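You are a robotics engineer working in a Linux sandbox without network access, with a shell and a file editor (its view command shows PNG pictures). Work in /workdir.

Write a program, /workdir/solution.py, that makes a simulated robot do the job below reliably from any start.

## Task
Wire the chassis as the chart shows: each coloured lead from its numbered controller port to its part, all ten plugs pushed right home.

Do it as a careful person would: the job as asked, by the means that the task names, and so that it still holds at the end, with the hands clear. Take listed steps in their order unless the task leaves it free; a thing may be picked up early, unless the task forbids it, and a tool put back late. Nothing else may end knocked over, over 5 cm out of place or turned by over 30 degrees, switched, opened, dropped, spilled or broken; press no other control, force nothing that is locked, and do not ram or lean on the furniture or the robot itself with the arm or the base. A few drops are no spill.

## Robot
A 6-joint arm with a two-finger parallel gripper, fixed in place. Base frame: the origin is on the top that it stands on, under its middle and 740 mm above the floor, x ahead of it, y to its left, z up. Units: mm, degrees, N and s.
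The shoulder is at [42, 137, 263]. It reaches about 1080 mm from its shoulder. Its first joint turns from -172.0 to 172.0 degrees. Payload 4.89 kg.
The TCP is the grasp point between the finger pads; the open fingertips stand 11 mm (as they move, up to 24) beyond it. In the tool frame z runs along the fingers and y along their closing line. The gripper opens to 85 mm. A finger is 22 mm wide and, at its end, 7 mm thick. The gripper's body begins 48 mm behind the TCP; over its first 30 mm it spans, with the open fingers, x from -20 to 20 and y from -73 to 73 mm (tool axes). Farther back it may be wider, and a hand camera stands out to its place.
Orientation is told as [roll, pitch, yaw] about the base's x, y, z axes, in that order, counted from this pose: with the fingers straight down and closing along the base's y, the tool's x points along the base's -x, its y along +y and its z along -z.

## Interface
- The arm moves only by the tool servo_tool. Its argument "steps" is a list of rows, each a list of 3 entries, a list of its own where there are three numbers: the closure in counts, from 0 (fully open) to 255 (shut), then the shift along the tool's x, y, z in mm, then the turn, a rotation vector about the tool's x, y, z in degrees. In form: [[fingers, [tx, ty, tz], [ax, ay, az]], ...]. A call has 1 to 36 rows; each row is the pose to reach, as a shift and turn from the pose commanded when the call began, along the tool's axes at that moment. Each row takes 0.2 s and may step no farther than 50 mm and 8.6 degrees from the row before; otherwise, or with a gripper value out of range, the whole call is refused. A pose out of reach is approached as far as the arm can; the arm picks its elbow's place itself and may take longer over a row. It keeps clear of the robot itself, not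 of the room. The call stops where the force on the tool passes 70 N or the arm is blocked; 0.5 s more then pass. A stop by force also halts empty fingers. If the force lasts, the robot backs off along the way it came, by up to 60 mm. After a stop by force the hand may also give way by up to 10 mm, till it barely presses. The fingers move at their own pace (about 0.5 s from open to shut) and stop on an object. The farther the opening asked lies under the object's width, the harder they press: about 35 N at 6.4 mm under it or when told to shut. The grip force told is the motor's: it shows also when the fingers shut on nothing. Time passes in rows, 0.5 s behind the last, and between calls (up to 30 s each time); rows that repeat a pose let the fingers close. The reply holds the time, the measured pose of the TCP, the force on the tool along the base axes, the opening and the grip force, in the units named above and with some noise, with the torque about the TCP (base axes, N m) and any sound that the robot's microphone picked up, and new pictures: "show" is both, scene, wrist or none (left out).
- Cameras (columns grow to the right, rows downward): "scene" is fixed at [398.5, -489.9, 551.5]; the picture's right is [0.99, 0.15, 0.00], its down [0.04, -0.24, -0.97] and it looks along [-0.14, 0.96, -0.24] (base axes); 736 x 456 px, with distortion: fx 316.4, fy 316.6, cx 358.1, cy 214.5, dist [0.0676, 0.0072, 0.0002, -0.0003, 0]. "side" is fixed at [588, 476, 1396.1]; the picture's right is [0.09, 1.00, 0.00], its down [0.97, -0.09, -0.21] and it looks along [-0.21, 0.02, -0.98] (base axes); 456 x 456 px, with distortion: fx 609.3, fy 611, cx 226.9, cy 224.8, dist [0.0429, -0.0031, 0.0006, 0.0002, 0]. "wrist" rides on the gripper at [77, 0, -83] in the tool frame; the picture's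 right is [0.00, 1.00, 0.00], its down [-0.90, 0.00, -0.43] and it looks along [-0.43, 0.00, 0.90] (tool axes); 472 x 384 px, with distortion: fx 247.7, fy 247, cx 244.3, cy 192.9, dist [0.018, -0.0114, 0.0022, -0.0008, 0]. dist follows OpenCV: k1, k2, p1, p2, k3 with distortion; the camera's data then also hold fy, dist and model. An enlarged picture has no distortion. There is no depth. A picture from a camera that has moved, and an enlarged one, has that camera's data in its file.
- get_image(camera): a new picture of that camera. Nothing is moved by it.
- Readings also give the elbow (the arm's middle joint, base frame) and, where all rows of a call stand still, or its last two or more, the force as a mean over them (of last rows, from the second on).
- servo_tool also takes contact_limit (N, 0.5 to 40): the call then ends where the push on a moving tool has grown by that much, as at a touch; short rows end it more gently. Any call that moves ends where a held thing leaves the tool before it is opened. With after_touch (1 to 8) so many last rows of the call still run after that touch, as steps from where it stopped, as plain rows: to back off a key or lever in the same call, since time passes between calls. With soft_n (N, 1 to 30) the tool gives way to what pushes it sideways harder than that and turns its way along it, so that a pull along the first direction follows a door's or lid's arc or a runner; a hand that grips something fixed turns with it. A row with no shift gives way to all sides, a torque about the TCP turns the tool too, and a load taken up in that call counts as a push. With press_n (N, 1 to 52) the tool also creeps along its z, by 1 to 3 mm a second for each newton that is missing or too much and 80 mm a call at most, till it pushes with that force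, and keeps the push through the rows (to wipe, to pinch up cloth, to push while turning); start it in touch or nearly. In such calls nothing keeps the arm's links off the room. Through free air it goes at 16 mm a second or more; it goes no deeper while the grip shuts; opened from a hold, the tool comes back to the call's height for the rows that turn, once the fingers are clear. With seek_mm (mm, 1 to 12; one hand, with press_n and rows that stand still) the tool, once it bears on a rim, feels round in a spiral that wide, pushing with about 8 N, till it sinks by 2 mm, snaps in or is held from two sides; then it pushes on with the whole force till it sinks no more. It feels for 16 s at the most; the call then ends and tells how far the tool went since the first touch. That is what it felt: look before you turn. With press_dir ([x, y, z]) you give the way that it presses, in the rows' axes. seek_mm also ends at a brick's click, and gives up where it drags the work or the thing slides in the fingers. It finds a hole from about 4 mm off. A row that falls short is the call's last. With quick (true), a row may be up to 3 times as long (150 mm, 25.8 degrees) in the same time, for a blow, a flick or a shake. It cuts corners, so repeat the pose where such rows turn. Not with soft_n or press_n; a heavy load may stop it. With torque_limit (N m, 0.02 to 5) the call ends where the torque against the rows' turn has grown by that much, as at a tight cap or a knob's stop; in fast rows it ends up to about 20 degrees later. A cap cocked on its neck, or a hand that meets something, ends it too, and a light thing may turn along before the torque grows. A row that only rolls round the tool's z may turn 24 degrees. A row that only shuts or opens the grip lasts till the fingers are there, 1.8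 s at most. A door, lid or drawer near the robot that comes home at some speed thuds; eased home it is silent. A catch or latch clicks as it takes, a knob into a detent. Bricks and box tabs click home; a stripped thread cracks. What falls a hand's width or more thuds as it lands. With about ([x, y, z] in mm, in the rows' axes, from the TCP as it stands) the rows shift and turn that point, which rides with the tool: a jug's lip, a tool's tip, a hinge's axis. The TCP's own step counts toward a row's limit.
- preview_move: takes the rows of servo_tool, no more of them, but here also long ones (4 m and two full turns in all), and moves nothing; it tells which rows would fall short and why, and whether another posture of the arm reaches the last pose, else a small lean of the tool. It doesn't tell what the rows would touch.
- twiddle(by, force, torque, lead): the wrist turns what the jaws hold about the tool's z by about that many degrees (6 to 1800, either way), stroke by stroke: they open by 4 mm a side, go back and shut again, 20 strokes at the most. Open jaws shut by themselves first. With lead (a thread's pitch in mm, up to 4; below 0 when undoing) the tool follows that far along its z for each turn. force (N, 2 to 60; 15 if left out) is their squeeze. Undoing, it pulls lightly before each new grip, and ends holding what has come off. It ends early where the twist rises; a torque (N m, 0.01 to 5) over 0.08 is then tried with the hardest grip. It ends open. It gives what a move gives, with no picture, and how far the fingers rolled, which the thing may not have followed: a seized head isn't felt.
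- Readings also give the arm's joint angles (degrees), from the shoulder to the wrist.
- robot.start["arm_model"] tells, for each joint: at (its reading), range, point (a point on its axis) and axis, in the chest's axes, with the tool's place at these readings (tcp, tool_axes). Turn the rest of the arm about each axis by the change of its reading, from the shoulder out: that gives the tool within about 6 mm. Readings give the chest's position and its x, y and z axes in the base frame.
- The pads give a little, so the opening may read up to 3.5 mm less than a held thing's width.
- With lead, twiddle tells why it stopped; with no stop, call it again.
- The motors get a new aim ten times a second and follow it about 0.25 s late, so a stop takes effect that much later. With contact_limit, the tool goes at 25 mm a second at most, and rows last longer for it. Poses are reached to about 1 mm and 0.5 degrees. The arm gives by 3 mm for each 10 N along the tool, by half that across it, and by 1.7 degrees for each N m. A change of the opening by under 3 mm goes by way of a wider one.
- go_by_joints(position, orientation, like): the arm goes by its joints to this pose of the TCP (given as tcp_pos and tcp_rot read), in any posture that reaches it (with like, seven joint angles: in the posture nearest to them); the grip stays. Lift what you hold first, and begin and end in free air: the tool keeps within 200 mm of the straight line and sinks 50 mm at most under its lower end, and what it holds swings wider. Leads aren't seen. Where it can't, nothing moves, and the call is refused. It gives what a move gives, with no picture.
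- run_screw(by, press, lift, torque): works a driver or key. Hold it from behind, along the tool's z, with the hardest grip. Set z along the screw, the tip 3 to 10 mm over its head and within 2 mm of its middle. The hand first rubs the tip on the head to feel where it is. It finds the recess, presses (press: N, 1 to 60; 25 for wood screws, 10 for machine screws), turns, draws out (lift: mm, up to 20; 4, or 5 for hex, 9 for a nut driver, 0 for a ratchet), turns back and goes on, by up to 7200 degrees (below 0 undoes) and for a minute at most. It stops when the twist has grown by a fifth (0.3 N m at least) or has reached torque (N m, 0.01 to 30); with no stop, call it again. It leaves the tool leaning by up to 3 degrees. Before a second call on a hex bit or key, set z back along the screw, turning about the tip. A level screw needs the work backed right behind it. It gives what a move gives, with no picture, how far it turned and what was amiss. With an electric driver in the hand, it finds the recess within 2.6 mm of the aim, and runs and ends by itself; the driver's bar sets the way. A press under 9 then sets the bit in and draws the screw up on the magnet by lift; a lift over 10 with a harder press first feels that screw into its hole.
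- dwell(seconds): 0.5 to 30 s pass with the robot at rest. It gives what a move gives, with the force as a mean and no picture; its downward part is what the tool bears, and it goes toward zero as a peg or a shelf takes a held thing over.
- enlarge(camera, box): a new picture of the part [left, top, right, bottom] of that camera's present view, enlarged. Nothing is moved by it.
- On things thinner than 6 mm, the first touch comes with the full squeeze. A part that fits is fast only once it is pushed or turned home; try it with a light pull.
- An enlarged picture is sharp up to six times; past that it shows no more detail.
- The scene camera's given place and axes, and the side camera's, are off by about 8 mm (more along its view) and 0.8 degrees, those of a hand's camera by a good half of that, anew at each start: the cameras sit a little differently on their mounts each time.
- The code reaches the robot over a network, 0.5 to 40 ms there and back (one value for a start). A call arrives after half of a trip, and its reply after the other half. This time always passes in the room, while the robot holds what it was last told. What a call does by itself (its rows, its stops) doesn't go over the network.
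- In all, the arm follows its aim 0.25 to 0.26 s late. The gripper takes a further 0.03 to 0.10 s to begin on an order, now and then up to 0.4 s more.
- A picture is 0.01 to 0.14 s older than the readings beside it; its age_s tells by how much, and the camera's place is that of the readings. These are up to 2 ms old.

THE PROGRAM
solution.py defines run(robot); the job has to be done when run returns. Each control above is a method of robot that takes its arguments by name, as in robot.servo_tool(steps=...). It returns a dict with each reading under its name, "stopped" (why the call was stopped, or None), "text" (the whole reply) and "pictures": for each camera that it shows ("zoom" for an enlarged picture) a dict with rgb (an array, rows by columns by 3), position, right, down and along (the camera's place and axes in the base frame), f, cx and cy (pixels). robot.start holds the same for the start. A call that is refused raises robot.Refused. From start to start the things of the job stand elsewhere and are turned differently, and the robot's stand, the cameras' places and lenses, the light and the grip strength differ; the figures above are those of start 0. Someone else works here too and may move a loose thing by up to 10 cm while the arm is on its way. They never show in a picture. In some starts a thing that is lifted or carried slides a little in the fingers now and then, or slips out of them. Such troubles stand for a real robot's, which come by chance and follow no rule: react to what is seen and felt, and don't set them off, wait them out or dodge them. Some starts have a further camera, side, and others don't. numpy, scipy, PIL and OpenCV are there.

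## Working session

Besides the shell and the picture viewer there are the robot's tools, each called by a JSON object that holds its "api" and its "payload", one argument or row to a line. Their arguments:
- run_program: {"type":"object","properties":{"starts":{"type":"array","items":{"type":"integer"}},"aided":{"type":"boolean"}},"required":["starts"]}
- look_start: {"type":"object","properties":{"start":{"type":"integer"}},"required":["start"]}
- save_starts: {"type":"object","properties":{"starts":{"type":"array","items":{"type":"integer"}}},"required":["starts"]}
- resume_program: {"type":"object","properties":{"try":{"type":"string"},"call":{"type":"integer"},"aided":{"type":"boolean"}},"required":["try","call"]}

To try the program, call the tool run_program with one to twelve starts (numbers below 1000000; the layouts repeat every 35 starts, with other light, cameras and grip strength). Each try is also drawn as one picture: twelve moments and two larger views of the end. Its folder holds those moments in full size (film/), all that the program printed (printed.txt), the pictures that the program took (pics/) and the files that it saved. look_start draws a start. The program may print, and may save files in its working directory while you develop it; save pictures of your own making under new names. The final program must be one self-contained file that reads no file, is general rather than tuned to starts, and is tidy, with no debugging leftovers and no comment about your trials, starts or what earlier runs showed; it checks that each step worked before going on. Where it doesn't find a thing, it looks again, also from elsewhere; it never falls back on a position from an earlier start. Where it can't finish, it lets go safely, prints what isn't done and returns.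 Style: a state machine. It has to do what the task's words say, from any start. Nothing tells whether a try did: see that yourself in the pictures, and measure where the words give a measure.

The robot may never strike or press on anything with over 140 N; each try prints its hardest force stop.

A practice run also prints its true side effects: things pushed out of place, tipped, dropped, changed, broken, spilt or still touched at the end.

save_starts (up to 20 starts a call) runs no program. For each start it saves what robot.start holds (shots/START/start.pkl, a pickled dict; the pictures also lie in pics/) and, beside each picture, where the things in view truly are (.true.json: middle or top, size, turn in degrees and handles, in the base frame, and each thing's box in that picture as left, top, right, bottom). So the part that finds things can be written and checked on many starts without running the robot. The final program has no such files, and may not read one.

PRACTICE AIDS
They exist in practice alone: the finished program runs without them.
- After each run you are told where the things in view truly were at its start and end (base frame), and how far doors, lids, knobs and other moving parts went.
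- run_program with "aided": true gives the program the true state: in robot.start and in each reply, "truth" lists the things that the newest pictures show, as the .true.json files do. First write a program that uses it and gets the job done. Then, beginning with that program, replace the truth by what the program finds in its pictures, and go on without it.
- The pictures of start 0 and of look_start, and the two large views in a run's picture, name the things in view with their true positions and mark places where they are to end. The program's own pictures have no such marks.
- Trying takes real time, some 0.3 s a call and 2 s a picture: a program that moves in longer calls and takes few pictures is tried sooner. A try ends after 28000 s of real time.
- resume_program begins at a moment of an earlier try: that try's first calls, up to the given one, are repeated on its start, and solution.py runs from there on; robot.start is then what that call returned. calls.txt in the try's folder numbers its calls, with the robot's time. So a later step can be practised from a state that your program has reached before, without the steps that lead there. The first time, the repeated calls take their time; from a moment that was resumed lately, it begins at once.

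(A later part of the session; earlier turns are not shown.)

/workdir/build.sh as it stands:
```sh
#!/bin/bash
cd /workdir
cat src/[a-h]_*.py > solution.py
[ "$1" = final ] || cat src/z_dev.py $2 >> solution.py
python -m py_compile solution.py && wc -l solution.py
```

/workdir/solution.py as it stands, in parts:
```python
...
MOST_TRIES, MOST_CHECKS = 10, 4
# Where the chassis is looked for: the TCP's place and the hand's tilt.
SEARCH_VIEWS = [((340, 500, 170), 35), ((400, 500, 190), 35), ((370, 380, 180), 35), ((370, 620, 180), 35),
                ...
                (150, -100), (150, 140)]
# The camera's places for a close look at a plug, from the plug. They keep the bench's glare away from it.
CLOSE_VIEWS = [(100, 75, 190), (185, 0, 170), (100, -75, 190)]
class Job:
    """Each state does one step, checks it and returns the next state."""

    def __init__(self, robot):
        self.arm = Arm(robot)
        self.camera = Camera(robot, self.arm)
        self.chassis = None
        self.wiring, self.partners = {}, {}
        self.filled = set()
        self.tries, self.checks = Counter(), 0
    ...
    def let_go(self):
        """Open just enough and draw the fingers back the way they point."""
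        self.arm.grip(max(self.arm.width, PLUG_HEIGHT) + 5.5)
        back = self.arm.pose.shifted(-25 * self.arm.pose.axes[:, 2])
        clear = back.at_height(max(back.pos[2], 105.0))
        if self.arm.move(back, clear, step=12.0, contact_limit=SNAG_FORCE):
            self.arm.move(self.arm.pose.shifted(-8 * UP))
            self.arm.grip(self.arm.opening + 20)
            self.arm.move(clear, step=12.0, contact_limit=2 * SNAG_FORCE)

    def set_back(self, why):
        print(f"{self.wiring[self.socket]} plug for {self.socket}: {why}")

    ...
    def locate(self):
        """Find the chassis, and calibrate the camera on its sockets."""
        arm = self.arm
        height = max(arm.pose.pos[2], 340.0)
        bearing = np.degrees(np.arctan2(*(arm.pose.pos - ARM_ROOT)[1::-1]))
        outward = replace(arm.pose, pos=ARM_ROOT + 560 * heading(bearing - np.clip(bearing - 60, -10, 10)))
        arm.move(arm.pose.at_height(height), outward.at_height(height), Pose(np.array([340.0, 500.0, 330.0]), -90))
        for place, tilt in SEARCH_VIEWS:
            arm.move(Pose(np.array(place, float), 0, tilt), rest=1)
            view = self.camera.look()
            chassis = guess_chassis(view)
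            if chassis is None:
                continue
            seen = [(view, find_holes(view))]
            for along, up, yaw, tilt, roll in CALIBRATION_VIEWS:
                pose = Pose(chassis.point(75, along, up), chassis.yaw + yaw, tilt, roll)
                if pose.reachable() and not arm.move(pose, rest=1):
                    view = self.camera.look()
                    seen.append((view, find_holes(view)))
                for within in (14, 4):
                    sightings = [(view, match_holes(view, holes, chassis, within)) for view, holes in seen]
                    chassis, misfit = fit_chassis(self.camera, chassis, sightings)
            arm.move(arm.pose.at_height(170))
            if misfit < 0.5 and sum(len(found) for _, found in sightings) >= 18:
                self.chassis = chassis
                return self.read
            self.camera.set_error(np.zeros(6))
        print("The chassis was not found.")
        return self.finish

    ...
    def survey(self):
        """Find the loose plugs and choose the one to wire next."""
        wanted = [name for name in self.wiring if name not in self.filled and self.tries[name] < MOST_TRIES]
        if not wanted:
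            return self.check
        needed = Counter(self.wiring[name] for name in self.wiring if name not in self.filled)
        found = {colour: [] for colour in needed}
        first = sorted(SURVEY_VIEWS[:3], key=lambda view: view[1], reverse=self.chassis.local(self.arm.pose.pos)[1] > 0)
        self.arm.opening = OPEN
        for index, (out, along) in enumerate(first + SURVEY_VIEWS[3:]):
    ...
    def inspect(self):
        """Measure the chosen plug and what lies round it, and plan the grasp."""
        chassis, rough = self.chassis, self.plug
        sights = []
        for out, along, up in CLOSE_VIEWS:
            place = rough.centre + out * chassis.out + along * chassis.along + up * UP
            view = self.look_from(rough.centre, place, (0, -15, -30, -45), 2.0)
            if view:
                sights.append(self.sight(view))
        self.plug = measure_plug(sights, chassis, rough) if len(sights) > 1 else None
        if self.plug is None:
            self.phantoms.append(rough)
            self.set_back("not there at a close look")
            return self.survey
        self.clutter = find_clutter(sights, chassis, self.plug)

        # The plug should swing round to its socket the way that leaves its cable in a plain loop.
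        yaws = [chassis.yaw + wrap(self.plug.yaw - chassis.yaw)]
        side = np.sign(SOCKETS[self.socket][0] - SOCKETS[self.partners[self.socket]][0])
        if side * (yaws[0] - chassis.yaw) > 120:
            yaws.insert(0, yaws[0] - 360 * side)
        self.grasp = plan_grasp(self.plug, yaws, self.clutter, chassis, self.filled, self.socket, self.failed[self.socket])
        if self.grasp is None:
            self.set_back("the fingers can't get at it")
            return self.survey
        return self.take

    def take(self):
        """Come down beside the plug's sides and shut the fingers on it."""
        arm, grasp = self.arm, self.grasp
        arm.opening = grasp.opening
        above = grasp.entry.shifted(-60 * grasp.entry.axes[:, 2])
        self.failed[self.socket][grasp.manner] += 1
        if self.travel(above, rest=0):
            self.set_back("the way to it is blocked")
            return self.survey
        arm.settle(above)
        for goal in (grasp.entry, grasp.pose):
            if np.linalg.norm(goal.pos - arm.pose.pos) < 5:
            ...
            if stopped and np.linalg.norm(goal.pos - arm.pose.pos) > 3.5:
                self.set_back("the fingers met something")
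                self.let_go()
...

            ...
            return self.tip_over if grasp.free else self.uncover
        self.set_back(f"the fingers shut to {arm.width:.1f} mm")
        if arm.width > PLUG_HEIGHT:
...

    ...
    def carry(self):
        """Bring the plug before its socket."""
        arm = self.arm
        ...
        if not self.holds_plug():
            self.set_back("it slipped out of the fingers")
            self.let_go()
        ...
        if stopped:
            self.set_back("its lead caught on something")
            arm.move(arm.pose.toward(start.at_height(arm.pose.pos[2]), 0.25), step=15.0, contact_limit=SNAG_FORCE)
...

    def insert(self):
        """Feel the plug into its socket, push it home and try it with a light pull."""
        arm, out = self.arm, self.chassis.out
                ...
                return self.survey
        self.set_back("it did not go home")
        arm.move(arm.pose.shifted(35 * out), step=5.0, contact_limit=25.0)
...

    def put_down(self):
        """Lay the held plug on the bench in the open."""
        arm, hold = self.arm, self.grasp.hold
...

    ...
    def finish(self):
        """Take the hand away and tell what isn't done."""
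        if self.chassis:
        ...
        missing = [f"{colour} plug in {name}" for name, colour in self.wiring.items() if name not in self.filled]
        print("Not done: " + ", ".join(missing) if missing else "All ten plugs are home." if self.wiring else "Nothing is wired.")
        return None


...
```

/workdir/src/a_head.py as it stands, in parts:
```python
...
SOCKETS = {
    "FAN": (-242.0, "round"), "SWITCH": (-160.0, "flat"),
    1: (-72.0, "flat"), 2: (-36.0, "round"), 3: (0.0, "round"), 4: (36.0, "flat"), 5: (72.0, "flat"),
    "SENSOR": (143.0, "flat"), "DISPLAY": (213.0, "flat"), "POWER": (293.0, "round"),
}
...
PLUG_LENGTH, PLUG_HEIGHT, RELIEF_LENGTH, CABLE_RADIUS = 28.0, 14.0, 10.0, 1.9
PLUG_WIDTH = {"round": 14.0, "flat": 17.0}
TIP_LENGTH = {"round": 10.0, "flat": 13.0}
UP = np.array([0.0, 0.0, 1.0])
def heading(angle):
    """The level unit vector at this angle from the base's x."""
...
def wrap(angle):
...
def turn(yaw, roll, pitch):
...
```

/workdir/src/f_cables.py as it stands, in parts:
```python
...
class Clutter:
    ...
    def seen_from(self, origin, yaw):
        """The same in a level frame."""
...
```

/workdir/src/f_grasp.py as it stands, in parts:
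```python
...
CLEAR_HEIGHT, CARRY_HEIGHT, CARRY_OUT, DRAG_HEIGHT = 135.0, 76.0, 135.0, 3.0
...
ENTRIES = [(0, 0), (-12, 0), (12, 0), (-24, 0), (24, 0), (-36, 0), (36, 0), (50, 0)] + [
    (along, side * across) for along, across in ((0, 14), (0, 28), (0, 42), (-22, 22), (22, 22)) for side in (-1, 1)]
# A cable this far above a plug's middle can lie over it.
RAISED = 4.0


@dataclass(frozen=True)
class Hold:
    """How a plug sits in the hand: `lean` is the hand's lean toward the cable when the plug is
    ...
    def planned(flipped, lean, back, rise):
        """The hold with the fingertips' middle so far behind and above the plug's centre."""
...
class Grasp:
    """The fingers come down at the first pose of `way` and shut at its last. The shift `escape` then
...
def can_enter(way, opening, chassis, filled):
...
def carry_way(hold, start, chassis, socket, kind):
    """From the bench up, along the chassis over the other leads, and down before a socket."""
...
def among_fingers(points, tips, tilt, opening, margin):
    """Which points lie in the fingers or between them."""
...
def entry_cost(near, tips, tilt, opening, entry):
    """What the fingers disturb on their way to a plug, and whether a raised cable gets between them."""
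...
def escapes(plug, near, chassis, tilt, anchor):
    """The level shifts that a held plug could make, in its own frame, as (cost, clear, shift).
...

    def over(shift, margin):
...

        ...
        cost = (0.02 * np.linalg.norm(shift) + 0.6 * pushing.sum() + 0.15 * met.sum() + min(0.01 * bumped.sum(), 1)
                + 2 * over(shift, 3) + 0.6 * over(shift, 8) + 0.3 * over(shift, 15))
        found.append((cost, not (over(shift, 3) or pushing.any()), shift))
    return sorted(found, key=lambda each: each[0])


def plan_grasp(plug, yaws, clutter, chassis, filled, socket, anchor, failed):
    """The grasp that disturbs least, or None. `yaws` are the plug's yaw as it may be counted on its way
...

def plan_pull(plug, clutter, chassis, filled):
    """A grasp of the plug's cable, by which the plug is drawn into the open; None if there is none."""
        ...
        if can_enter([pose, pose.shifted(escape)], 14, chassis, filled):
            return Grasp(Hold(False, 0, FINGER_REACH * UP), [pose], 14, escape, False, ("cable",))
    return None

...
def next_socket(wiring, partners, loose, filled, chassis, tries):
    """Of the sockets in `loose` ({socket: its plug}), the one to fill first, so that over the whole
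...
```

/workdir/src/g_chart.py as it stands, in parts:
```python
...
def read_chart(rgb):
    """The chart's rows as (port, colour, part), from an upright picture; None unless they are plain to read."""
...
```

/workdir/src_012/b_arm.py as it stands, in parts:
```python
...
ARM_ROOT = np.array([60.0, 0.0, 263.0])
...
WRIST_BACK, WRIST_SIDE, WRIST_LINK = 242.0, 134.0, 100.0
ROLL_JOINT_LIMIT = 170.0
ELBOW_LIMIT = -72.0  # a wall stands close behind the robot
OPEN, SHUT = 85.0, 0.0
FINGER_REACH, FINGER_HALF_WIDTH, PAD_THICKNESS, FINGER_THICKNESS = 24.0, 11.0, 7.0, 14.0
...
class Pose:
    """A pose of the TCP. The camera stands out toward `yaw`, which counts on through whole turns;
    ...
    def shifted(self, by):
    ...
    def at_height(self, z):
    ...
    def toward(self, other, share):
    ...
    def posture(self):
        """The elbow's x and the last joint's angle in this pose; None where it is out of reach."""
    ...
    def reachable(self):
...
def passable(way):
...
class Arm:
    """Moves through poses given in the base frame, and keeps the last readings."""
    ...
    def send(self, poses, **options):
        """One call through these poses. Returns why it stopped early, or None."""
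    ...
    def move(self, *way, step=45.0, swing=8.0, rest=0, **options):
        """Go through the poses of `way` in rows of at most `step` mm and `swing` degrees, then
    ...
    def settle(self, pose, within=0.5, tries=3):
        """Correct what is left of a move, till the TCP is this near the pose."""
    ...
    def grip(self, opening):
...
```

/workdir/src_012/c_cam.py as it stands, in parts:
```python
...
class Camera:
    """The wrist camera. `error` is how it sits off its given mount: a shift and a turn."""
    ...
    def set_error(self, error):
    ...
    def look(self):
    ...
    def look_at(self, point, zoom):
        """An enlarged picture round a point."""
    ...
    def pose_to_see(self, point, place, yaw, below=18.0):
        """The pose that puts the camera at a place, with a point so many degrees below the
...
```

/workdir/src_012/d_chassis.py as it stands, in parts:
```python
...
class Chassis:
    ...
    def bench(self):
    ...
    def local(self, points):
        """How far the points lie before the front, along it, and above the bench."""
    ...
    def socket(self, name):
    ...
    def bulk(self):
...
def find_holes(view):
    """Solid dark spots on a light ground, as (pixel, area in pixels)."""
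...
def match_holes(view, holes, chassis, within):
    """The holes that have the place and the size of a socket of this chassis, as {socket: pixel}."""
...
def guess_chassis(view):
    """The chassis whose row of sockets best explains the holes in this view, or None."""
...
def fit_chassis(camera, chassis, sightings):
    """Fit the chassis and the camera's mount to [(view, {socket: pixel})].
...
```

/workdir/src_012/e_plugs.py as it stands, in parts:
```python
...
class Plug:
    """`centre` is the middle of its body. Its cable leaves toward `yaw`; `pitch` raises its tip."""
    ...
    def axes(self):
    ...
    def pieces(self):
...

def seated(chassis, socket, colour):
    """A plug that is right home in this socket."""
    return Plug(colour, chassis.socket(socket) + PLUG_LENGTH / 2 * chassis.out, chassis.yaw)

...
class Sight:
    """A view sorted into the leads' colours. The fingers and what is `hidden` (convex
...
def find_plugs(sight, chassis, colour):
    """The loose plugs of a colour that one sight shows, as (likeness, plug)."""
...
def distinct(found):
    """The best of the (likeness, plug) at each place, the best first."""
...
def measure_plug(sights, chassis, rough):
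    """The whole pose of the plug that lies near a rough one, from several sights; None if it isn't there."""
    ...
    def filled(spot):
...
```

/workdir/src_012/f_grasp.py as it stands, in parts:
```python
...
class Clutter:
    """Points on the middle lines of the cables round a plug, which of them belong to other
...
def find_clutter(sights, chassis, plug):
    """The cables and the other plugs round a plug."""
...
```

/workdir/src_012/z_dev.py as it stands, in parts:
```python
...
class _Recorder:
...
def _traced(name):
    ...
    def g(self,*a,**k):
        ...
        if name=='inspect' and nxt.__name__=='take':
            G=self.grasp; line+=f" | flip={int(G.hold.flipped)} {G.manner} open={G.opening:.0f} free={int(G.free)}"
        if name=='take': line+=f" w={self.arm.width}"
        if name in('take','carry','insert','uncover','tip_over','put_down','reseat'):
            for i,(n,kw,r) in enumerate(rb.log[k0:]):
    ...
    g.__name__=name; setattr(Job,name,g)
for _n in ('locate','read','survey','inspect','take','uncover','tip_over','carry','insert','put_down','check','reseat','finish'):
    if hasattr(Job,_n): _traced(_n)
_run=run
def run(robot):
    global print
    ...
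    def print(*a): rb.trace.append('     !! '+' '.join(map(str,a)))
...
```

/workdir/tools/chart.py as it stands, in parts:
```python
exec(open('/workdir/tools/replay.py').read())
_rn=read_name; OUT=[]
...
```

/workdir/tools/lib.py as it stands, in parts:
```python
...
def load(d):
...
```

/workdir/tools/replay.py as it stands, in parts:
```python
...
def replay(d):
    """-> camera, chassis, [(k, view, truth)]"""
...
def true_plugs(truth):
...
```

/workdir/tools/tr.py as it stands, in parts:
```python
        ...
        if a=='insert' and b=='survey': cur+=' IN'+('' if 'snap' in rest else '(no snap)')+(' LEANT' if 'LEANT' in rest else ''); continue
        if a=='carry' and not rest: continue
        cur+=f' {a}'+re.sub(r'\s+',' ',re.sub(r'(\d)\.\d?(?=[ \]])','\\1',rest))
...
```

```bash
cd /workdir && cat > src/h_job.py <<'EOF'
# ------------------------------------------------------------------ the job

SNAG_FORCE = 4.5
HOME_GAP = 1.5
MOST_TRIES, MOST_CHECKS = 14, 6
# Where the chassis is looked for: the TCP's place and the hand's tilt.
SEARCH_VIEWS = [((340, 500, 170), 35), ((400, 500, 190), 35), ((370, 380, 180), 35), ((370, 620, 180), 35),
                ((460, 500, 220), 30), ((460, 330, 220), 30), ((460, 680, 220), 30)]
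# Views of the sockets that calibrate the camera: place along the chassis, height, yaw, tilt, roll.
CALIBRATION_VIEWS = [(200, 100, 25, 42, 0), (40, 105, 0, 35, -25), (0, 80, 0, 22, 0), (-40, 105, 0, 35, 25),
                     (-170, 100, -28, 42, 0)]
# The camera's places for reading the chart, before the chassis, along it and up, and the zoom.
CHART_VIEWS = [(45, 40, 385, 1.3), (10, 110, 380, 1.3), (10, -40, 380, 1.3), (80, 40, 450, 1.5), (45, 40, 385, 1.0),
               (45, 200, 400, 1.0), (45, -150, 400, 1.0)]
# Views of the bench, before the chassis and along it; the later ones serve while a plug is missing.
SURVEY_VIEWS = [(200, -220), (200, 20), (200, 260), (290, -100), (290, 140), (270, -360), (270, 380),
                (150, -100), (150, 140)]
# The camera's places for a close look at a plug, from the plug. They keep the bench's glare away from it.
CLOSE_VIEWS = [(100, 75, 190), (185, 0, 170), (100, -75, 190)]


class Job:
    """Each state does one step, checks it and returns the next state."""

    def __init__(self, robot):
        self.arm = Arm(robot)
        self.camera = Camera(robot, self.arm)
        self.chassis = None
        self.wiring, self.partners = {}, {}
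        self.filled, self.unseated = set(), set()
        self.tries, self.checks = Counter(), 0
        self.failed = {name: Counter() for name in SOCKETS}
        self.phantoms = []
        self.socket = self.plug = self.grasp = None

    # ---- helpers

    def travel(self, goal, rest=1):
        """Go to a pose, above everything on the bench. Returns why it stopped early, or None."""
        here = self.arm.pose
        way = [pose.at_height(max(pose.pos[2], CLEAR_HEIGHT)) for pose in (here, goal)]
        if not passable(way):
            way.insert(1, Pose(self.chassis.point(200, 0, 200), np.clip((here.yaw + goal.yaw) / 2, -200, -60)))
        if way[0].pos[2] < here.pos[2] + 1:
            way.pop(0)
        return self.arm.move(*way, *([goal] if goal.pos[2] < CLEAR_HEIGHT else []), rest=rest)

    def view_from(self, pose, point, zoom):
        """An enlarged view of a point from a pose; None if the arm can't get there."""
        self.arm.opening = OPEN
        return self.camera.look_at(point, zoom) if pose.reachable() and not self.travel(pose) else None

    def sight(self, view):
        plugs = [np.vstack(seated(self.chassis, name, self.wiring[name]).pieces()[1:3]) for name in self.filled]
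        return Sight(view, self.arm.width, self.chassis.bulk() + plugs)

    def close_sights(self, point, attempt):
        """Three sights of a point on the bench, from the first side that the arm can take them from."""
        for side in [(0, -25, 25)[attempt % 3], 0, -25, -50, -75, -100, 25, 50]:
            yaw = self.chassis.yaw + side
            poses = [self.camera.pose_to_see(point, point + turn(yaw, 0, 0) @ place, yaw) for place in CLOSE_VIEWS]
            if all(pose.reachable() for pose in poses):
                return [self.sight(view) for view in (self.view_from(pose, point, 2.0) for pose in poses) if view]
        return []

    def seat_gap(self, name):
        """How far the plug in a socket stands off home; None if there is none. Doubts get a second look."""
        point, sights, gap = seated(self.chassis, name, self.wiring[name]).centre, [], None
        for along, yaw in ((-85, -90), (-150, -90), (85, -270), (150, -270)):
            place = self.chassis.point(48, SOCKETS[name][0] + along, 220)
            view = self.view_from(self.camera.pose_to_see(point, place, self.chassis.yaw + yaw), point, 2.5)
            if view:
                sights.append(Sight(view, self.arm.width, self.chassis.bulk()))
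                gap = measure_gap(sights, self.chassis, name, self.wiring[name])
                if len(sights) == 2 or (gap is not None and gap < HOME_GAP):
                    break
        return gap

    def held_centre(self):
        return self.arm.pose.place(self.grasp.hold.centre)

    def holds_plug(self):
        return self.arm.opening == SHUT and self.arm.width > PLUG_HEIGHT - 3

    def let_go(self):
        """Open just enough and draw the fingers back the way they point."""
        arm = self.arm
        arm.grip(max(arm.width, PLUG_HEIGHT) + 5.5)
        back = arm.pose.shifted(-25 * arm.pose.axes[:, 2])
        clear = back.at_height(max(back.pos[2], 105.0))
        if arm.move(back, clear, step=12.0, contact_limit=SNAG_FORCE):
            arm.move(arm.pose.shifted(-8 * UP))
            arm.grip(min(arm.opening + 20, OPEN))
            arm.move(clear, step=12.0, contact_limit=2 * SNAG_FORCE)

    def set_back(self, why):
        print(f"{self.wiring[self.socket]} plug for {self.socket}: {why}")

    # ---- states

    def locate(self):
        """Find the chassis, and calibrate the camera on its sockets."""
        arm = self.arm
        height = max(arm.pose.pos[2], 340.0)
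        bearing = np.degrees(np.arctan2(*(arm.pose.pos - ARM_ROOT)[1::-1]))
        outward = replace(arm.pose, pos=ARM_ROOT + 560 * heading(bearing - np.clip(bearing - 60, -10, 10)))
        arm.move(arm.pose.at_height(height), outward.at_height(height), Pose(np.array([340.0, 500.0, 330.0]), -90))
        for place, tilt in SEARCH_VIEWS:
            arm.move(Pose(np.array(place, float), 0, tilt), rest=1)
            view = self.camera.look()
            chassis = guess_chassis(view)
            if chassis is None:
                continue
            seen = [(view, find_holes(view))]
            for along, up, yaw, tilt, roll in CALIBRATION_VIEWS:
                pose = Pose(chassis.point(75, along, up), chassis.yaw + yaw, tilt, roll)
                if pose.reachable() and not arm.move(pose, rest=1):
                    view = self.camera.look()
                    seen.append((view, find_holes(view)))
                for within in (14, 4):
                    sightings = [(view, match_holes(view, holes, chassis, within)) for view, holes in seen]
                    chassis, misfit = fit_chassis(self.camera, chassis, sightings)
            arm.move(arm.pose.at_height(170))
            if misfit < 0.5 and sum(len(found) for _, found in sightings) >= 18:
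                self.chassis = chassis
                return self.read
            self.camera.set_error(np.zeros(6))
        print("The chassis was not found.")
        return self.finish

    def read(self):
        """Read from the chart, which stands behind the chassis, which lead joins which port and part."""
        for out, along, up, zoom in CHART_VIEWS:
            point = self.chassis.point(-265, along, 115)
            pose = self.camera.pose_to_see(point, self.chassis.point(out, along, up), self.chassis.yaw, below=-12)
            view = self.view_from(pose, point, zoom)
            rows = view and read_chart(view.rgb[::-1, ::-1])
            if rows:
                for port, colour, part in rows:
                    self.wiring.update({port: colour, part: colour})
                    self.partners.update({port: part, part: port})
                return self.survey
        print("The chart could not be read.")
        return self.finish

    def survey(self):
        """Find the loose plugs and choose the one to wire next."""
        wanted = [name for name in self.wiring if name not in self.filled and self.tries[name] < MOST_TRIES]
        if not wanted:
            return self.check
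        needed = Counter(self.wiring[name] for name in self.wiring if name not in self.filled)
        found = {colour: [] for colour in needed}
        first = sorted(SURVEY_VIEWS[:3], key=lambda view: view[1], reverse=self.chassis.local(self.arm.pose.pos)[1] > 0)
        self.arm.opening = OPEN
        for index, (out, along) in enumerate(first + SURVEY_VIEWS[3:]):
            if index >= 3 and all(sum(likeness > 0.6 for likeness, _ in found[colour]) >= count
                                  for colour, count in needed.items()):
                break
            poses = [Pose(self.chassis.point(out, along, 200), self.chassis.yaw + yaw, 15) for yaw in (-3, -20, -40, -65)]
            poses = [pose for pose in poses if pose.reachable()]
            if not poses or self.travel(poses[0]):
                continue
            sight = self.sight(self.camera.look())
            for colour in found:
                fresh = [(likeness - 0.15 * sum(other.colour == colour and np.linalg.norm(other.centre - plug.centre) < 15
                                                for other in self.phantoms), plug)
                         for likeness, plug in find_plugs(sight, self.chassis, colour)]
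                found[colour] = distinct(found[colour] + fresh)

        loose = {}
        for colour, plugs in found.items():
            plugs = [plug for likeness, plug in plugs[:needed[colour]] if likeness > 0.2]
            plugs.sort(key=lambda plug: self.chassis.local(plug.centre)[1])
            sockets = [name for name in SOCKETS if self.wiring[name] == colour and name not in self.filled]
            if len(plugs) == 1:
                sockets.sort(key=lambda name: np.linalg.norm(self.chassis.socket(name) - plugs[0].centre))
            loose.update((name, plug) for name, plug in zip(sockets, plugs) if name in wanted)
        if not loose:
            return self.check
        self.socket = next_socket(self.wiring, self.partners, loose, frozenset(self.filled), self.chassis, self.tries)
        self.plug = loose[self.socket]
        self.tries[self.socket] += 1
        return self.inspect

    def inspect(self):
        """Measure the chosen plug and what lies round it, and plan the grasp."""
        chassis, rough, partner = self.chassis, self.plug, self.partners[self.socket]
        sights = self.close_sights(rough.centre, self.tries[self.socket] - 1)
        self.plug = plug = measure_plug(sights, chassis, rough) if len(sights) > 1 else None
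        if plug is None:
            self.phantoms.append(rough)
            self.set_back("not there at a close look")
            return self.survey
        clutter = find_clutter(sights, chassis, plug)

        # The plug should swing round to its socket the way that leaves its cable in a plain loop.
        yaws = [chassis.yaw + wrap(plug.yaw - chassis.yaw)]
        side = np.sign(SOCKETS[self.socket][0] - SOCKETS[partner][0])
        if side * (yaws[0] - chassis.yaw) > 120:
            yaws.insert(0, yaws[0] - 360 * side)
        anchor = chassis.socket(partner) if partner in self.filled else None
        pull = plan_pull(plug, clutter, chassis, self.filled)
        grasp = plan_grasp(plug, yaws, clutter, chassis, self.filled, self.socket, anchor, self.failed[self.socket])
        self.grasp = (pull or grasp) if self.tries[self.socket] % 5 == 0 else (grasp or pull)
        if self.grasp is None:
            self.set_back("the fingers can't get at it")
            return self.survey
        return self.take

    def take(self):
        """Bring the fingers beside the plug, or its cable, and shut them."""
        arm, grasp = self.arm, self.grasp
        arm.opening = grasp.opening
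        above = grasp.way[0].shifted(-60 * grasp.way[0].axes[:, 2])
        self.failed[self.socket][grasp.manner] += 1
        if self.travel(above, rest=0):
            self.set_back("the way to it is blocked")
            return self.survey
        arm.settle(above)
        for goal in grasp.way:
            far = np.linalg.norm(goal.pos - arm.pose.pos)
            stopped = far > 4.5 and (arm.move(goal.toward(arm.pose, 4 / far), step=8.0, contact_limit=5.0)
                                     or arm.move(goal, step=1.5, contact_limit=4.0))
            if stopped and np.linalg.norm(goal.pos - arm.pose.pos) > 3.5:
                self.set_back("the fingers met something")
                self.let_go()
                return self.survey
            if stopped:
                arm.move(arm.pose.shifted(0.8 * UP))
        centre = arm.pose.axes.T @ (self.plug.centre - arm.pose.pos) * [1, 0, 1]
        self.grasp = replace(grasp, hold=replace(grasp.hold, centre=centre))
        arm.grip(SHUT)
        widths = (2 * CABLE_RADIUS,) if grasp.manner == BY_CABLE else (PLUG_WIDTH[self.plug.kind], PLUG_HEIGHT)
        if any(abs(arm.width - width) < 1.5 for width in widths):
            return self.draw_out
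        self.set_back(f"the fingers shut to {arm.width:.1f} mm")
        self.let_go()
        return self.survey

    def draw_out(self):
        """Slide the plug out from among the other cables."""
        arm, grasp = self.arm, self.grasp
        lifted, stopped = arm.pose.shifted(DRAG_HEIGHT * UP), None
        if grasp.escape.any():
            stopped = arm.move(lifted, lifted.shifted(grasp.escape), step=10.0, contact_limit=SNAG_FORCE)
        if stopped:
            self.set_back("it caught on something")
            arm.move(arm.pose.toward(lifted, 0.5), step=10.0, contact_limit=SNAG_FORCE)
        if stopped or not grasp.free:
            self.let_go()
            return self.survey
        return self.carry if abs(arm.width - PLUG_WIDTH[self.plug.kind]) < 1.5 else self.tip_over

    def tip_over(self):
        """Lay a flat plug that was taken by its broad sides down on one of them, before its socket."""
        hold, chassis = self.grasp.hold, self.chassis
        centre = chassis.point(150, SOCKETS[self.socket][0], 28)
        above = centre + (CARRY_HEIGHT - 28) * UP
        for roll in (58, -58) if self.tries[self.socket] % 2 else (-58, 58):
            way = [self.arm.pose.shifted((above - self.held_centre()) * UP), hold.pose(above, chassis.yaw),
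                   hold.pose(above, chassis.yaw, roll=roll), hold.pose(centre, chassis.yaw, roll=roll)]
            if passable(way):
                self.arm.move(*way[:2], step=15.0, swing=6.0, contact_limit=SNAG_FORCE)
                if np.linalg.norm(self.held_centre() - above) < 10:
                    self.arm.move(*way[2:], step=15.0, contact_limit=SNAG_FORCE)
                    self.let_go()
                    return self.survey
                break
        return self.put_down

    def carry(self):
        """Bring the plug before its socket."""
        arm = self.arm
        way = carry_way(self.grasp.hold, arm.pose, self.chassis, self.socket, self.plug.kind)
        start = arm.pose
        stopped = arm.move(*way, step=15.0, swing=6.0, contact_limit=SNAG_FORCE)
        if not self.holds_plug():
            self.set_back("it slipped out of the fingers")
            self.let_go()
            return self.survey
        if stopped:
            self.set_back("its lead caught on something")
            arm.move(arm.pose.toward(start.at_height(arm.pose.pos[2]), 0.25), step=15.0, contact_limit=SNAG_FORCE)
            return self.put_down
        arm.settle(way[-1], within=0.4)
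        return self.insert

    def insert(self):
        """Feel the plug into its socket, push it home and try it with a light pull."""
        arm, out = self.arm, self.chassis.out
        arm.move(arm.pose.shifted(-(TIP_LENGTH[self.plug.kind] + 14) * out), step=2.0, contact_limit=4.0)
        if self.holds_plug():
            arm.send([arm.pose] * 3, press_n=18.0, press_dir=(arm.pose.axes.T @ -out).tolist(), seek_mm=6.0)
            arm.move(arm.pose.shifted(-10 * out), step=1.0, contact_limit=14.0)
            home = arm.pose
            fast = arm.move(home.shifted(4 * out), step=0.5, contact_limit=2.5) and (arm.pose.pos - home.pos) @ out < 1.5
            if fast and self.holds_plug() and self.chassis.local(self.held_centre())[0] < PLUG_LENGTH / 2 + 7:
                self.filled.add(self.socket)
                self.phantoms.clear()
                self.let_go()
                return self.survey
        self.set_back("it did not go home")
        arm.move(arm.pose.shifted(35 * out), step=5.0, contact_limit=25.0)
        return self.put_down

    def put_down(self):
        """Lay the held plug on the bench in the open."""
        arm, hold = self.arm, self.grasp.hold
        self.filled.discard(self.socket)
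        if self.holds_plug():
            out, along, up = self.chassis.local(self.held_centre())
            above = hold.pose(self.chassis.point(np.clip(out, 120, 200), along, up), hold.yaw(arm.pose))
            if passable([arm.pose, above]):
                arm.move(above, step=15.0, contact_limit=SNAG_FORCE)
            arm.move(arm.pose.shifted(min(PLUG_HEIGHT / 2 + 2 - up, 0) * UP), step=5.0, contact_limit=SNAG_FORCE)
        self.let_go()
        return self.survey

    def check(self):
        """Look at every socket: is its plug there, and right home?"""
        gaps = {name: self.seat_gap(name) for name in SOCKETS}
        self.filled = {name for name, gap in gaps.items() if gap is not None}
        self.unseated = {name for name in self.filled if gaps[name] >= HOME_GAP}
        self.checks += 1
        if self.checks == MOST_CHECKS:
            return self.finish
        if self.unseated:
            self.socket = max(self.unseated, key=gaps.get)
            self.plug = seated(self.chassis, self.socket, self.wiring[self.socket], gaps[self.socket])
            return self.reseat
        return self.finish if len(self.filled) == len(SOCKETS) else self.survey

    def reseat(self):
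        """Plan to take hold of a plug that is in its socket but not home, to push it again."""
        self.set_back("it is not right home")
        hold = Hold.planned(False, 15.0, 4.0, -2.0)
        self.grasp = Grasp(hold, [hold.pose(self.plug.centre, self.plug.yaw)], PLUG_WIDTH[self.plug.kind] + 6,
                           np.zeros(3), True, IN_SOCKET)
        return self.take

    def finish(self):
        """Take the hand away and tell what isn't done."""
        if self.chassis:
            self.travel(Pose(self.chassis.point(220, 0, 260), self.chassis.yaw - 3), rest=0)
        missing = [str(name) for name in SOCKETS if name not in self.filled - self.unseated]
        print("Not done: the plugs of " + ", ".join(missing) if missing else "All ten plugs are home.")
        return None


def run(robot):
    job = Job(robot)
    state = job.locate
    while state:
        state = state()
EOF
python - <<'EOF'
s=open('src/h_job.py').read()
s=s.replace('''            return self.draw_out
''','''            return self.insert if grasp.manner == IN_SOCKET else self.draw_out
''')
open('src/h_job.py','w').write(s)
s=open('src/f_grasp.py').read()
s=s.replace('("cable",))','BY_CABLE)').replace("RAISED = 4.0\n",'RAISED = 4.0\nBY_CABLE, IN_SOCKET = ("by cable",), ("in socket",)\n')
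open('src/f_grasp.py','w').write(s)
s=open('src/e_plugs.py').read()
s=s.replace('''def seated(chassis, socket, colour):
    """A plug that is right home in this socket."""
    return Plug(colour, chassis.socket(socket) + PLUG_LENGTH / 2 * chassis.out, chassis.yaw)''','''def seated(chassis, socket, colour, gap=0.0):
    """A plug in this socket that stands so far off home."""
    return Plug(colour, chassis.socket(socket) + (PLUG_LENGTH / 2 + gap) * chassis.out, chassis.yaw)''')
s=s.rstrip('\n')+'''


def measure_gap(sights, chassis, socket, colour):
    """How far a plug in this socket stands off home; None if the sights show none there."""
    def support(gap):
        return sum(sight.support(seated(chassis, socket, colour, gap)) for sight in sights)

    gaps = np.arange(-3.0, 14.0, 0.25)
    gap = gaps[ndimage.gaussian_filter1d([support(gap) for gap in gaps], 2).argmax()]
    likeness = [sight.likeness(seated(chassis, socket, colour, gap)) or 0.0 for sight in sights]
    return gap if np.mean(likeness) > 0.6 else None


'''
open('src/e_plugs.py','w').write(s)
s=open('src/z_dev.py').read()
s=s.replace("'take','uncover','tip_over'","'take','draw_out','tip_over'").replace("'insert','uncover'","'insert','draw_out'")
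s=s.replace('''free={int(G.free)}"''','''free={int(G.free)} esc={np.linalg.norm(G.escape):.0f}"''')
s=s.replace("_run=run\n",'''_gap=Job.seat_gap
def _g(self,name):
    g=_gap(self,name); self.arm.robot.trace.append(f'     gap {name}={g}'); return g
Job.seat_gap=_g
_run=run
''')
open('src/z_dev.py','w').write(s)
s=open('tools/tr.py').read()
s=s.replace("if a=='carry' and not rest: continue","if a in('carry','draw_out') and not rest: continue")
open('tools/tr.py','w').write(s)
EOF
./build.sh; python - <<'EOF'
exec(open('/workdir/tools/replay.py').read())
exec(open('/workdir/src/h_job.py').read())
cam,ch,V,log=replay('runs/012_start1')
for out,along,up,z in CHART_VIEWS:
    p=cam.pose_to_see(ch.point(-265,along,115),ch.point(out,along,up),ch.yaw,below=-12); print(p.pos,p.tilt,p.reachable(),p.posture())
for n in SOCKETS:
    pt=seated(ch,n,'red').centre
    P=[cam.pose_to_see(pt,ch.point(48,SOCKETS[n][0]+a,220),ch.yaw+y) for a,y in ((-85,-90),(-150,-90),(85,-270),(150,-270))]
    print(n,[(p.reachable(),round(p.pos[2]),round(p.tilt)) for p in P])
for y in range(100,1000,80):
    row=[]
    for x in range(240,500,40):
        pt=np.array([x,y,7.]); r=None
        for side in [0,-25,-50,-75,-100,25,50]:
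            if all(cam.pose_to_see(pt,pt+turn(side,0,0)@pl,side).reachable() for pl in CLOSE_VIEWS): r=side;break
        row.append(r)
    print(y,row)
print([ (cam.pose_to_see(pt,pt+pl,0).pos-pt,cam.pose_to_see(pt,pt+pl,0).tilt) for pl in CLOSE_VIEWS])
EOF
```

```text
1514 solution.py
[170.32 540.26 319.47] 10.99838324936178 True (np.float64(-23.649415966426474), np.float64(-120.35691236370789))
[138.76 610.28 310.08] 8.114108710588447 True (np.float64(-16.16595443209004), np.float64(-113.11748882616234))
[138.65 460.28 310.08] 8.114108710588447 True (np.float64(-66.66141359683117), np.float64(-120.40608245906049))
[208.98 540.23 379.75] 7.895721281064635 True (np.float64(-21.302097242985795), np.float64(-122.43842449995174))
[170.32 540.26 319.47] 10.99838324936178 True (np.float64(-23.649415966426474), np.float64(-120.35691236370789))
[172.22 700.26 332.11] 9.459167536969513 True (np.float64(17.307436766332543), np.float64(-113.2660059243695))
[171.96 350.26 332.11] 9.459167536969513 False (np.float64(-125.50445941155049), np.float64(-134.32704235180745))
FAN [(np.False_, 166, 18), (np.False_, 193, 33), (np.True_, 166, 18), (np.True_, 193, 33)]
SWITCH [(np.True_, 166, 18), (np.False_, 193, 33), (np.True_, 166, 18), (np.True_, 193, 33)]
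1 [(np.True_, 166, 18), (np.True_, 193, 33), (np.True_, 166, 18), (np.True_, 193, 33)]
2 [(np.True_, 166, 18), (np.True_, 193, 33), (np.True_, 166, 18), (np.True_, 193, 33)]
3 [(np.True_, 166, 18), (np.True_, 193, 33), (np.True_, 166, 18), (np.True_, 193, 33)]
4 [(np.True_, 166, 18), (np.True_, 193, 33), (np.True_, 166, 18), (np.True_, 193, 33)]
5 [(np.True_, 166, 18), (np.True_, 193, 33), (np.True_, 166, 18), (np.True_, 193, 33)]
SENSOR [(np.True_, 166, 18), (np.True_, 193, 33), (np.True_, 166, 18), (np.True_, 193, 33)]
DISPLAY [(np.True_, 166, 18), (np.True_, 193, 33), (np.True_, 166, 18), (False, 193, 33)]
POWER [(np.True_, 166, 18), (np.True_, 193, 33), (np.True_, 166, 18), (False, 193, 33)]
100 [None, None, -50, -50, -50, -50, -50]
180 [None, -25, -25, -25, -25, -25, -25]
260 [0, -25, -25, -25, -25, -25, -25]
340 [0, 0, 0, 0, 0, 0, 0]
420 [0, 0, 0, 0, 0, 0, 0]
500 [0, 0, 0, 0, 0, 0, 0]
580 [0, 0, 0, 0, 0, 0, 0]
660 [0, 0, 0, 0, 0, -25, -25]
740 [0, 0, -25, -25, -25, -50, -50]
820 [-25, -50, -50, -50, -75, -75, -100]
900 [-75, -75, -100, -100, -100, None, None]
980 [None, None, None, None, None, None, None]
[(array([  2.17,  77.22, 139.23]), np.float64(19.811737621384232)), (array([ 75.8 ,   2.22, 155.1 ]), np.float64(39.47270623698054)), (array([  2.17, -72.78, 139.23]), np.float64(19.811737621384232))]
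```

```bash
cd /workdir && python - <<'EOF'
s=open('src/h_job.py').read()
s=s.replace("below=-12)","below=10)")
s=s.replace('''        """Three sights of a point on the bench, from the first side that the arm can take them from."""
        for side in [(0, -25, 25)[attempt % 3], 0, -25, -50, -75, -100, 25, 50]:
            yaw = self.chassis.yaw + side
            poses = [self.camera.pose_to_see(point, point + turn(yaw, 0, 0) @ place, yaw) for place in CLOSE_VIEWS]
            if all(pose.reachable() for pose in poses):
                return [self.sight(view) for view in (self.view_from(pose, point, 2.0) for pose in poses) if view]
        return []
''','''        """Sights of a point on the bench, from the first side that the arm can take the most of them from."""
        sides = [[self.camera.pose_to_see(point, point + turn(yaw, 0, 0) @ place, yaw) for place in CLOSE_VIEWS]
                 for yaw in self.chassis.yaw + np.array([(0, -25, 25)[attempt % 3], 0, -25, -50, -75, -100, 25, 50])]
        poses = max(sides, key=lambda poses: sum(pose.reachable() for pose in poses))
        return [self.sight(view) for view in (self.view_from(pose, point, 2.0) for pose in poses) if view]
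''')
open('src/h_job.py','w').write(s)
s=open('src/f_grasp.py').read()
s=s.replace('''                + 2 * over(shift, 3) + 0.6 * over(shift, 8) + 0.3 * over(shift, 15))''','''                + 2 * over(shift, 3) + 0.6 * over(shift, 8) + 0.3 * over(shift, 15)
                + 0.05 * max(np.linalg.norm((centre - ARM_ROOT)[:2]) - EASY_REACH, 0))''')
open('src/f_grasp.py','w').write(s)
s=open('src/b_arm.py').read()
s=s.replace("ROLL_JOINT_LIMIT = 170.0\n","ROLL_JOINT_LIMIT = 170.0\nEASY_REACH = 860.0\n")
open('src/b_arm.py','w').write(s)
EOF
python - <<'EOF'
import json,glob,numpy as np
rows=[]
for d in sorted(glob.glob('/workdir/shots/*'),key=lambda d:int(d.split('/')[-1])):
    P={}
    for f in glob.glob(d+'/pics/*.true.json'):
        J=json.load(open(f)); J=J if isinstance(J,list) else J.get('things',J)
        for t in J:
            if t['name'].endswith('plug'): P[(t['name'],tuple(t['centre']))]=t
    c=np.array([k[1] for k in P])
    if len(c): rows.append((d.split('/')[-1],len(c),int(np.hypot(c[:,0]-60,c[:,1]).max()),int(c[:,1].min()),int(c[:,1].max()),int(c[:,0].min()),int(c[:,0].max())))
print(rows)
EOF
./build.sh
```

```text
[('0', 10, 911, 145, 884, 272, 383), ('1', 10, 890, 183, 831, 241, 384), ('2', 10, 884, 175, 829, 256, 368), ('3', 10, 904, 172, 872, 258, 374), ('4', 10, 830, 112, 806, 251, 328), ('5', 10, 881, 183, 853, 267, 354), ('6', 10, 884, 152, 838, 253, 376), ('7', 10, 910, 144, 883, 270, 354), ('8', 10, 893, 169, 855, 258, 387), ('9', 10, 923, 141, 891, 260, 302), ('10', 10, 894, 243, 833, 296, 385), ('11', 10, 908, 116, 862, 250, 367), ('12', 10, 920, 164, 891, 259, 392), ('13', 10, 861, 151, 829, 281, 337), ('14', 10, 800, 125, 753, 244, 368), ('15', 10, 896, 246, 870, 261, 339), ('16', 10, 922, 135, 902, 252, 382), ('17', 10, 895, 230, 867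, 243, 359), ('18', 10, 863, 162, 834, 261, 359), ('19', 10, 917, 165, 888, 245, 363), ('20', 10, 861, 143, 835, 271, 376), ('21', 10, 924, 164, 900, 244, 347), ('22', 10, 924, 167, 885, 270, 369), ('23', 10, 887, 128, 855, 251, 323), ('24', 10, 926, 135, 898, 263, 317), ('25', 10, 918, 178, 870, 246, 372), ('26', 10, 811, 234, 784, 245, 362), ('27', 10, 884, 133, 850, 266, 316), ('28', 10, 847, 169, 816, 257, 369), ('29', 10, 890, 142, 823, 271, 414), ('30', 10, 925, 123, 906, 250, 329), ('31', 10, 906, 181, 842, 263, 397), ('32', 10, 903, 185, 853, 246, 371), ('33', 10, 883, 162, 832, 276, 358), ('34', 10, 899, 170, 846, 264, 374)]
1514 solution.py
```

```bash
cd /workdir && python - <<'EOF'
s=open('src/f_grasp.py').read()
a=s.index('def plan_grasp'); b=s.index('def plan_pull')
s=s[:a]+'''def hand_at(plug, lean, tips, flipped, yaw, roll):
    """The hand's pose with the fingertips' middle at `tips` in the plug's level frame, and its hold."""
    hold = Hold.planned(flipped, lean + plug.pitch, tips[0], tips[2] + abs(roll) / 5)
    pose = hold.pose(plug.centre, yaw, roll=roll)
    return pose, Hold(flipped, lean, hold.centre)


def plan_grasp(plug, yaws, clutter, chassis, filled, socket, anchor, failed):
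    """The grasp that disturbs least, or None. `yaws` are the plug's yaw as it may be counted on its way
    to the socket, the best first; `anchor` is where its other end is plugged in, and `failed` counts
    the manners that have gone wrong."""
    level, near = turn(plug.yaw, 0, 0), clutter.seen_from(plug.centre, plug.yaw)
    raised = near.strands[near.strands[:, 2] > RAISED]
    width = np.ptp((plug.pieces()[1] @ level)[:, 1])
    floor = max(chassis.bench - plug.centre[2], -PLUG_HEIGHT / 2 - 1.5)
    choices = []
    for lean in (15, 8, 25, 35, -8, -25):
        tilt = lean + plug.pitch
        stances = [stance for stance in itertools.product((False, True), yaws, (0, 13, -13))
                   if can_enter([hand_at(plug, lean, (3, 0, 2), *stance)[0]], width + 4, chassis, filled)]
        if not stances:
            continue
        ways_out = escapes(plug, near, chassis, tilt, anchor)
        for back, low, slack, (along, across) in itertools.product((1, 5), (1.8, 4.8), (7, 4), ENTRIES):
            tips = np.array([back, 0, floor + low + FINGER_HALF_WIDTH * abs(np.sin(np.radians(tilt)))])
            entry = np.array([along, across, PLUG_HEIGHT / 2 + 3.5 - floor - low if across else 0.0])
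            cost, caught = entry_cost(near, tips, tilt, width + slack, entry)
            manner = (lean, low, along, across)
            cost += 3 * failed[manner] + 0.03 * abs(lean - 15) + 0.1 * back + 0.15 * low - 0.15 * slack
            # A cable that was pushed aside must be left the way the fingers came.
            leaning = not caught and among_fingers(raised, tips, tilt, width, 0).sum() > 1
            usable = [way for way in ways_out
                      if not leaning or way[2] @ entry > 0.7 * np.linalg.norm(way[2]) * np.hypot(along, across)]
            onward = [way for way in usable if way[1] and lean > 0 and not caught]
            aside = [way for way in usable if np.linalg.norm(way[2]) > 30]
            for free, ways, extra in ((True, onward, 0), (False, aside, 3 + 2 * caught)):
                for flipped, yaw, roll in stances if ways else ():
                    total = cost + ways[0][0] + extra + 3 * yaws.index(yaw) * free + 0.3 * flipped + 0.1 * abs(roll)
                    choices.append((total, (lean, tips, flipped, yaw, roll), entry,
                                    (width + slack + abs(roll) / 5, level @ ways[0][2], free, manner)))

    for _, placing, entry, rest in sorted(choices, key=lambda choice: choice[0]):
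        pose, hold = hand_at(plug, *placing)
        grasp = Grasp(hold, [pose.shifted(level @ entry), pose.shifted(entry[2] * UP), pose], *rest)
        out = pose.shifted(grasp.escape)
        if (can_enter(grasp.way + [out], grasp.opening, chassis, filled)
                and (not grasp.free or passable([out] + carry_way(hold, out, chassis, socket, plug.kind)))):
            return grasp
    return None


'''+s[b:]
open('src/f_grasp.py','w').write(s)
s=open('src/z_dev.py').read()
s=s.replace("flip={int(G.hold.flipped)}","flip={int(G.hold.flipped)} roll={G.way[-1].roll:.0f}")
open('src/z_dev.py','w').write(s)
EOF
cat > tools/feas.py <<'EOF'
exec(open('/workdir/tools/replay.py').read())
exec(open('/workdir/src/h_job.py').read())
import json,time
cam,ch,V,log=replay('runs/012_start1')
W={'yellow':('SWITCH',1),'black':('FAN',2),'red':(3,'POWER'),'white':(4,'SENSOR'),'blue':(5,'DISPLAY')}
empty=Clutter(np.zeros((0,3)),np.zeros(0,bool),np.zeros((0,3)))
for d in sorted(glob.glob('/workdir/shots/*'),key=lambda d:int(d.split('/')[-1])):
    P={}
    for f in glob.glob(d+'/pics/*.true.json'):
        J=json.load(open(f)); J=J if isinstance(J,list) else J.get('things',J)
        for t in J:
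            if t['name'].endswith('plug'): P[(t['name'],tuple(t['centre']))]=t
    L=sorted(true_plugs(list(P.values())),key=lambda p:p[1][1]); out=[]
    for i,(c,pt,phi,_) in enumerate(L):
        if 200<pt[1]<800 and pt[0]>258: continue
        s=W[c][sum(q[0]==c for q in L[:i])]
        sides=[[cam.pose_to_see(pt,pt+turn(y,0,0)@pl,y) for pl in CLOSE_VIEWS] for y in (0,-25,-50,-75,-100,25,50)]
        n=max(sum(p.reachable() for p in ps) for ps in sides)
        g=plan_grasp(Plug(c,pt,phi),[phi],empty,ch,set(),s,None,Counter())
        if n<3 or g is None or not g.free or g.way[-1].roll or g.escape.any(): out.append(f"{c}{pt[:2].round()} y{phi:.0f} n{n} "+('NONE' if g is None else f"{g.manner[0]} f{int(g.hold.flipped)} r{g.way[-1].roll:.0f} free{int(g.free)} e{np.linalg.norm(g.escape):.0f}"))
    if out: print(d.split('/')[-1],'; '.join(out))
EOF
time python tools/feas.py
```

```text
0 blue[282. 884.] y13 n3 15 f0 r13 free1 e54
1 blue[380. 831.] y3 n3 15 f0 r13 free1 e38
2 blue[369. 829.] y-16 n3 15 f0 r0 free1 e24
3 blue[301. 872.] y6 n3 15 f0 r13 free1 e54
4 white[268. 180.] y13 n2 15 f1 r0 free1 e0
5 blue[283. 854.] y24 n3 15 f0 r13 free1 e24
6 black[253. 251.] y-18 n2 15 f0 r0 free1 e0; blue[344. 838.] y11 n3 15 f0 r13 free1 e24
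7 blue[284. 884.] y23 n3 8 f0 r13 free1 e54
8 blue[320. 856.] y20 n3 15 f0 r13 free1 e38
9 white[266. 141.] y-8 n2 15 f1 r0 free1 e0; blue[303. 891.] y-10 n3 15 f0 r13 free1 e72
10 blue[386. 832.] y-25 n3 15 f0 r0 free1 e38
11 white[259. 115.] y-27 n2 15 f0 r0 free1 e0; black[250. 249.] y-6 n2 15 f0 r0 free1 e0; blue[347. 862.] y15 n3 15 f0 r13 free1 e54
12 white[300. 164.] y15 n2 15 f1 r0 free1 e0; blue[293. 891.] y-12 n3 15 f0 r13 free1 e72
14 white[282. 125.] y-10 n2 15 f1 r0 free1 e0
15 blue[279. 870.] y17 n3 15 f0 r13 free1 e38
16 blue[253. 903.] y26 n3 8 f0 r13 free1 e72
17 blue[287. 867.] y-2 n3 15 f0 r13 free1 e38
18 white[268. 162.] y5 n2 15 f1 r0 free1 e0
19 blue[293. 888.] y11 n3 15 f0 r13 free1 e54
21 white[307. 164.] y-17 n2 15 f0 r0 free1 e0; blue[274. 900.] y8 n3 15 f0 r13 free1 e72
22 blue[329. 884.] y-27 n3 15 f0 r13 free1 e72
23 blue[298. 855.] y-7 n3 15 f0 r0 free1 e24
24 white[268. 135.] y3 n2 15 f1 r0 free1 e0; blue[290. 898.] y-11 n3 15 f0 r13 free1 e72
25 blue[358. 870.] y0 n3 15 f0 r13 free1 e54
27 white[274. 132.] y-34 n2 15 f0 r0 free1 e0; blue[305. 849.] y-29 n3 15 f0 r0 free1 e24
28 black[257. 223.] y2 n2 15 f0 r0 free1 e0
29 blue[400. 823.] y11 n3 15 f0 r13 free1 e38
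30 white[276. 123.] y-16 n2 8 f0 r0 free1 e0; blue[251. 906.] y15 n3 8 f0 r13 free1 e72
31 blue[398. 841.] y-22 n3 15 f0 r13 free1 e54
32 blue[359. 852.] y-25 n3 15 f0 r0 free1 e38
33 blue[359. 832.] y-6 n3 8 f0 r0 free1 e24
34 blue[366. 846.] y7 n3 15 f0 r13 free1 e38
real	2m29.626s
user	2m27.774s
sys	0m1.019s
```

```bash
cd /workdir && python - <<'EOF'
s=open('src/f_grasp.py').read()
s=s.replace("+ 0.05 * max(np.linalg.norm((centre","+ 0.018 * max(np.linalg.norm((centre")
open('src/f_grasp.py','w').write(s)
s=open('src/h_job.py').read()
s=s.replace("np.array([(0, -25, 25)[attempt % 3], 0, -25, -50, -75, -100, 25, 50])]","np.array([(0, -25, 25)[attempt % 3], *VIEW_SIDES])]")
s=s.replace("CLOSE_VIEWS = [(100, 75, 190), (185, 0, 170), (100, -75, 190)]\n","CLOSE_VIEWS = [(100, 75, 190), (185, 0, 170), (100, -75, 190)]\nVIEW_SIDES = (0, -25, -50, -75, -100, -300, -270)\n")
open('src/h_job.py','w').write(s)
exec(open('/workdir/tools/replay.py').read())
exec(open('/workdir/src/h_job.py').read())
cam,ch,V,log=replay('runs/012_start1')
for y in (60,100,140,180,220,260):
    row=[]
    for x in range(240,400,25):
        pt=np.array([x,y,7.]); N=[sum(cam.pose_to_see(pt,pt+turn(side,0,0)@pl,side).reachable() for pl in CLOSE_VIEWS) for side in VIEW_SIDES]
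        row.append((VIEW_SIDES[np.argmax(N)],int(max(N))))
    print(y,row)
EOF
./build.sh
```

```text
60 [(-75, 2), (-75, 2), (-75, 3), (-75, 3), (-50, 3), (-50, 3), (-50, 3)]
100 [(-50, 2), (-50, 2), (-50, 3), (-50, 3), (-50, 3), (-50, 3), (-50, 3)]
140 [(-50, 2), (-50, 2), (-300, 3), (-50, 3), (-50, 3), (-50, 3), (-50, 3)]
180 [(-25, 2), (-300, 3), (-25, 3), (-25, 3), (-25, 3), (-25, 3), (-25, 3)]
220 [(-300, 3), (-300, 3), (-25, 3), (-25, 3), (-25, 3), (-25, 3), (-25, 3)]
260 [(0, 3), (-25, 3), (-25, 3), (-25, 3), (-25, 3), (-25, 3), (-25, 3)]
1528 solution.py
```

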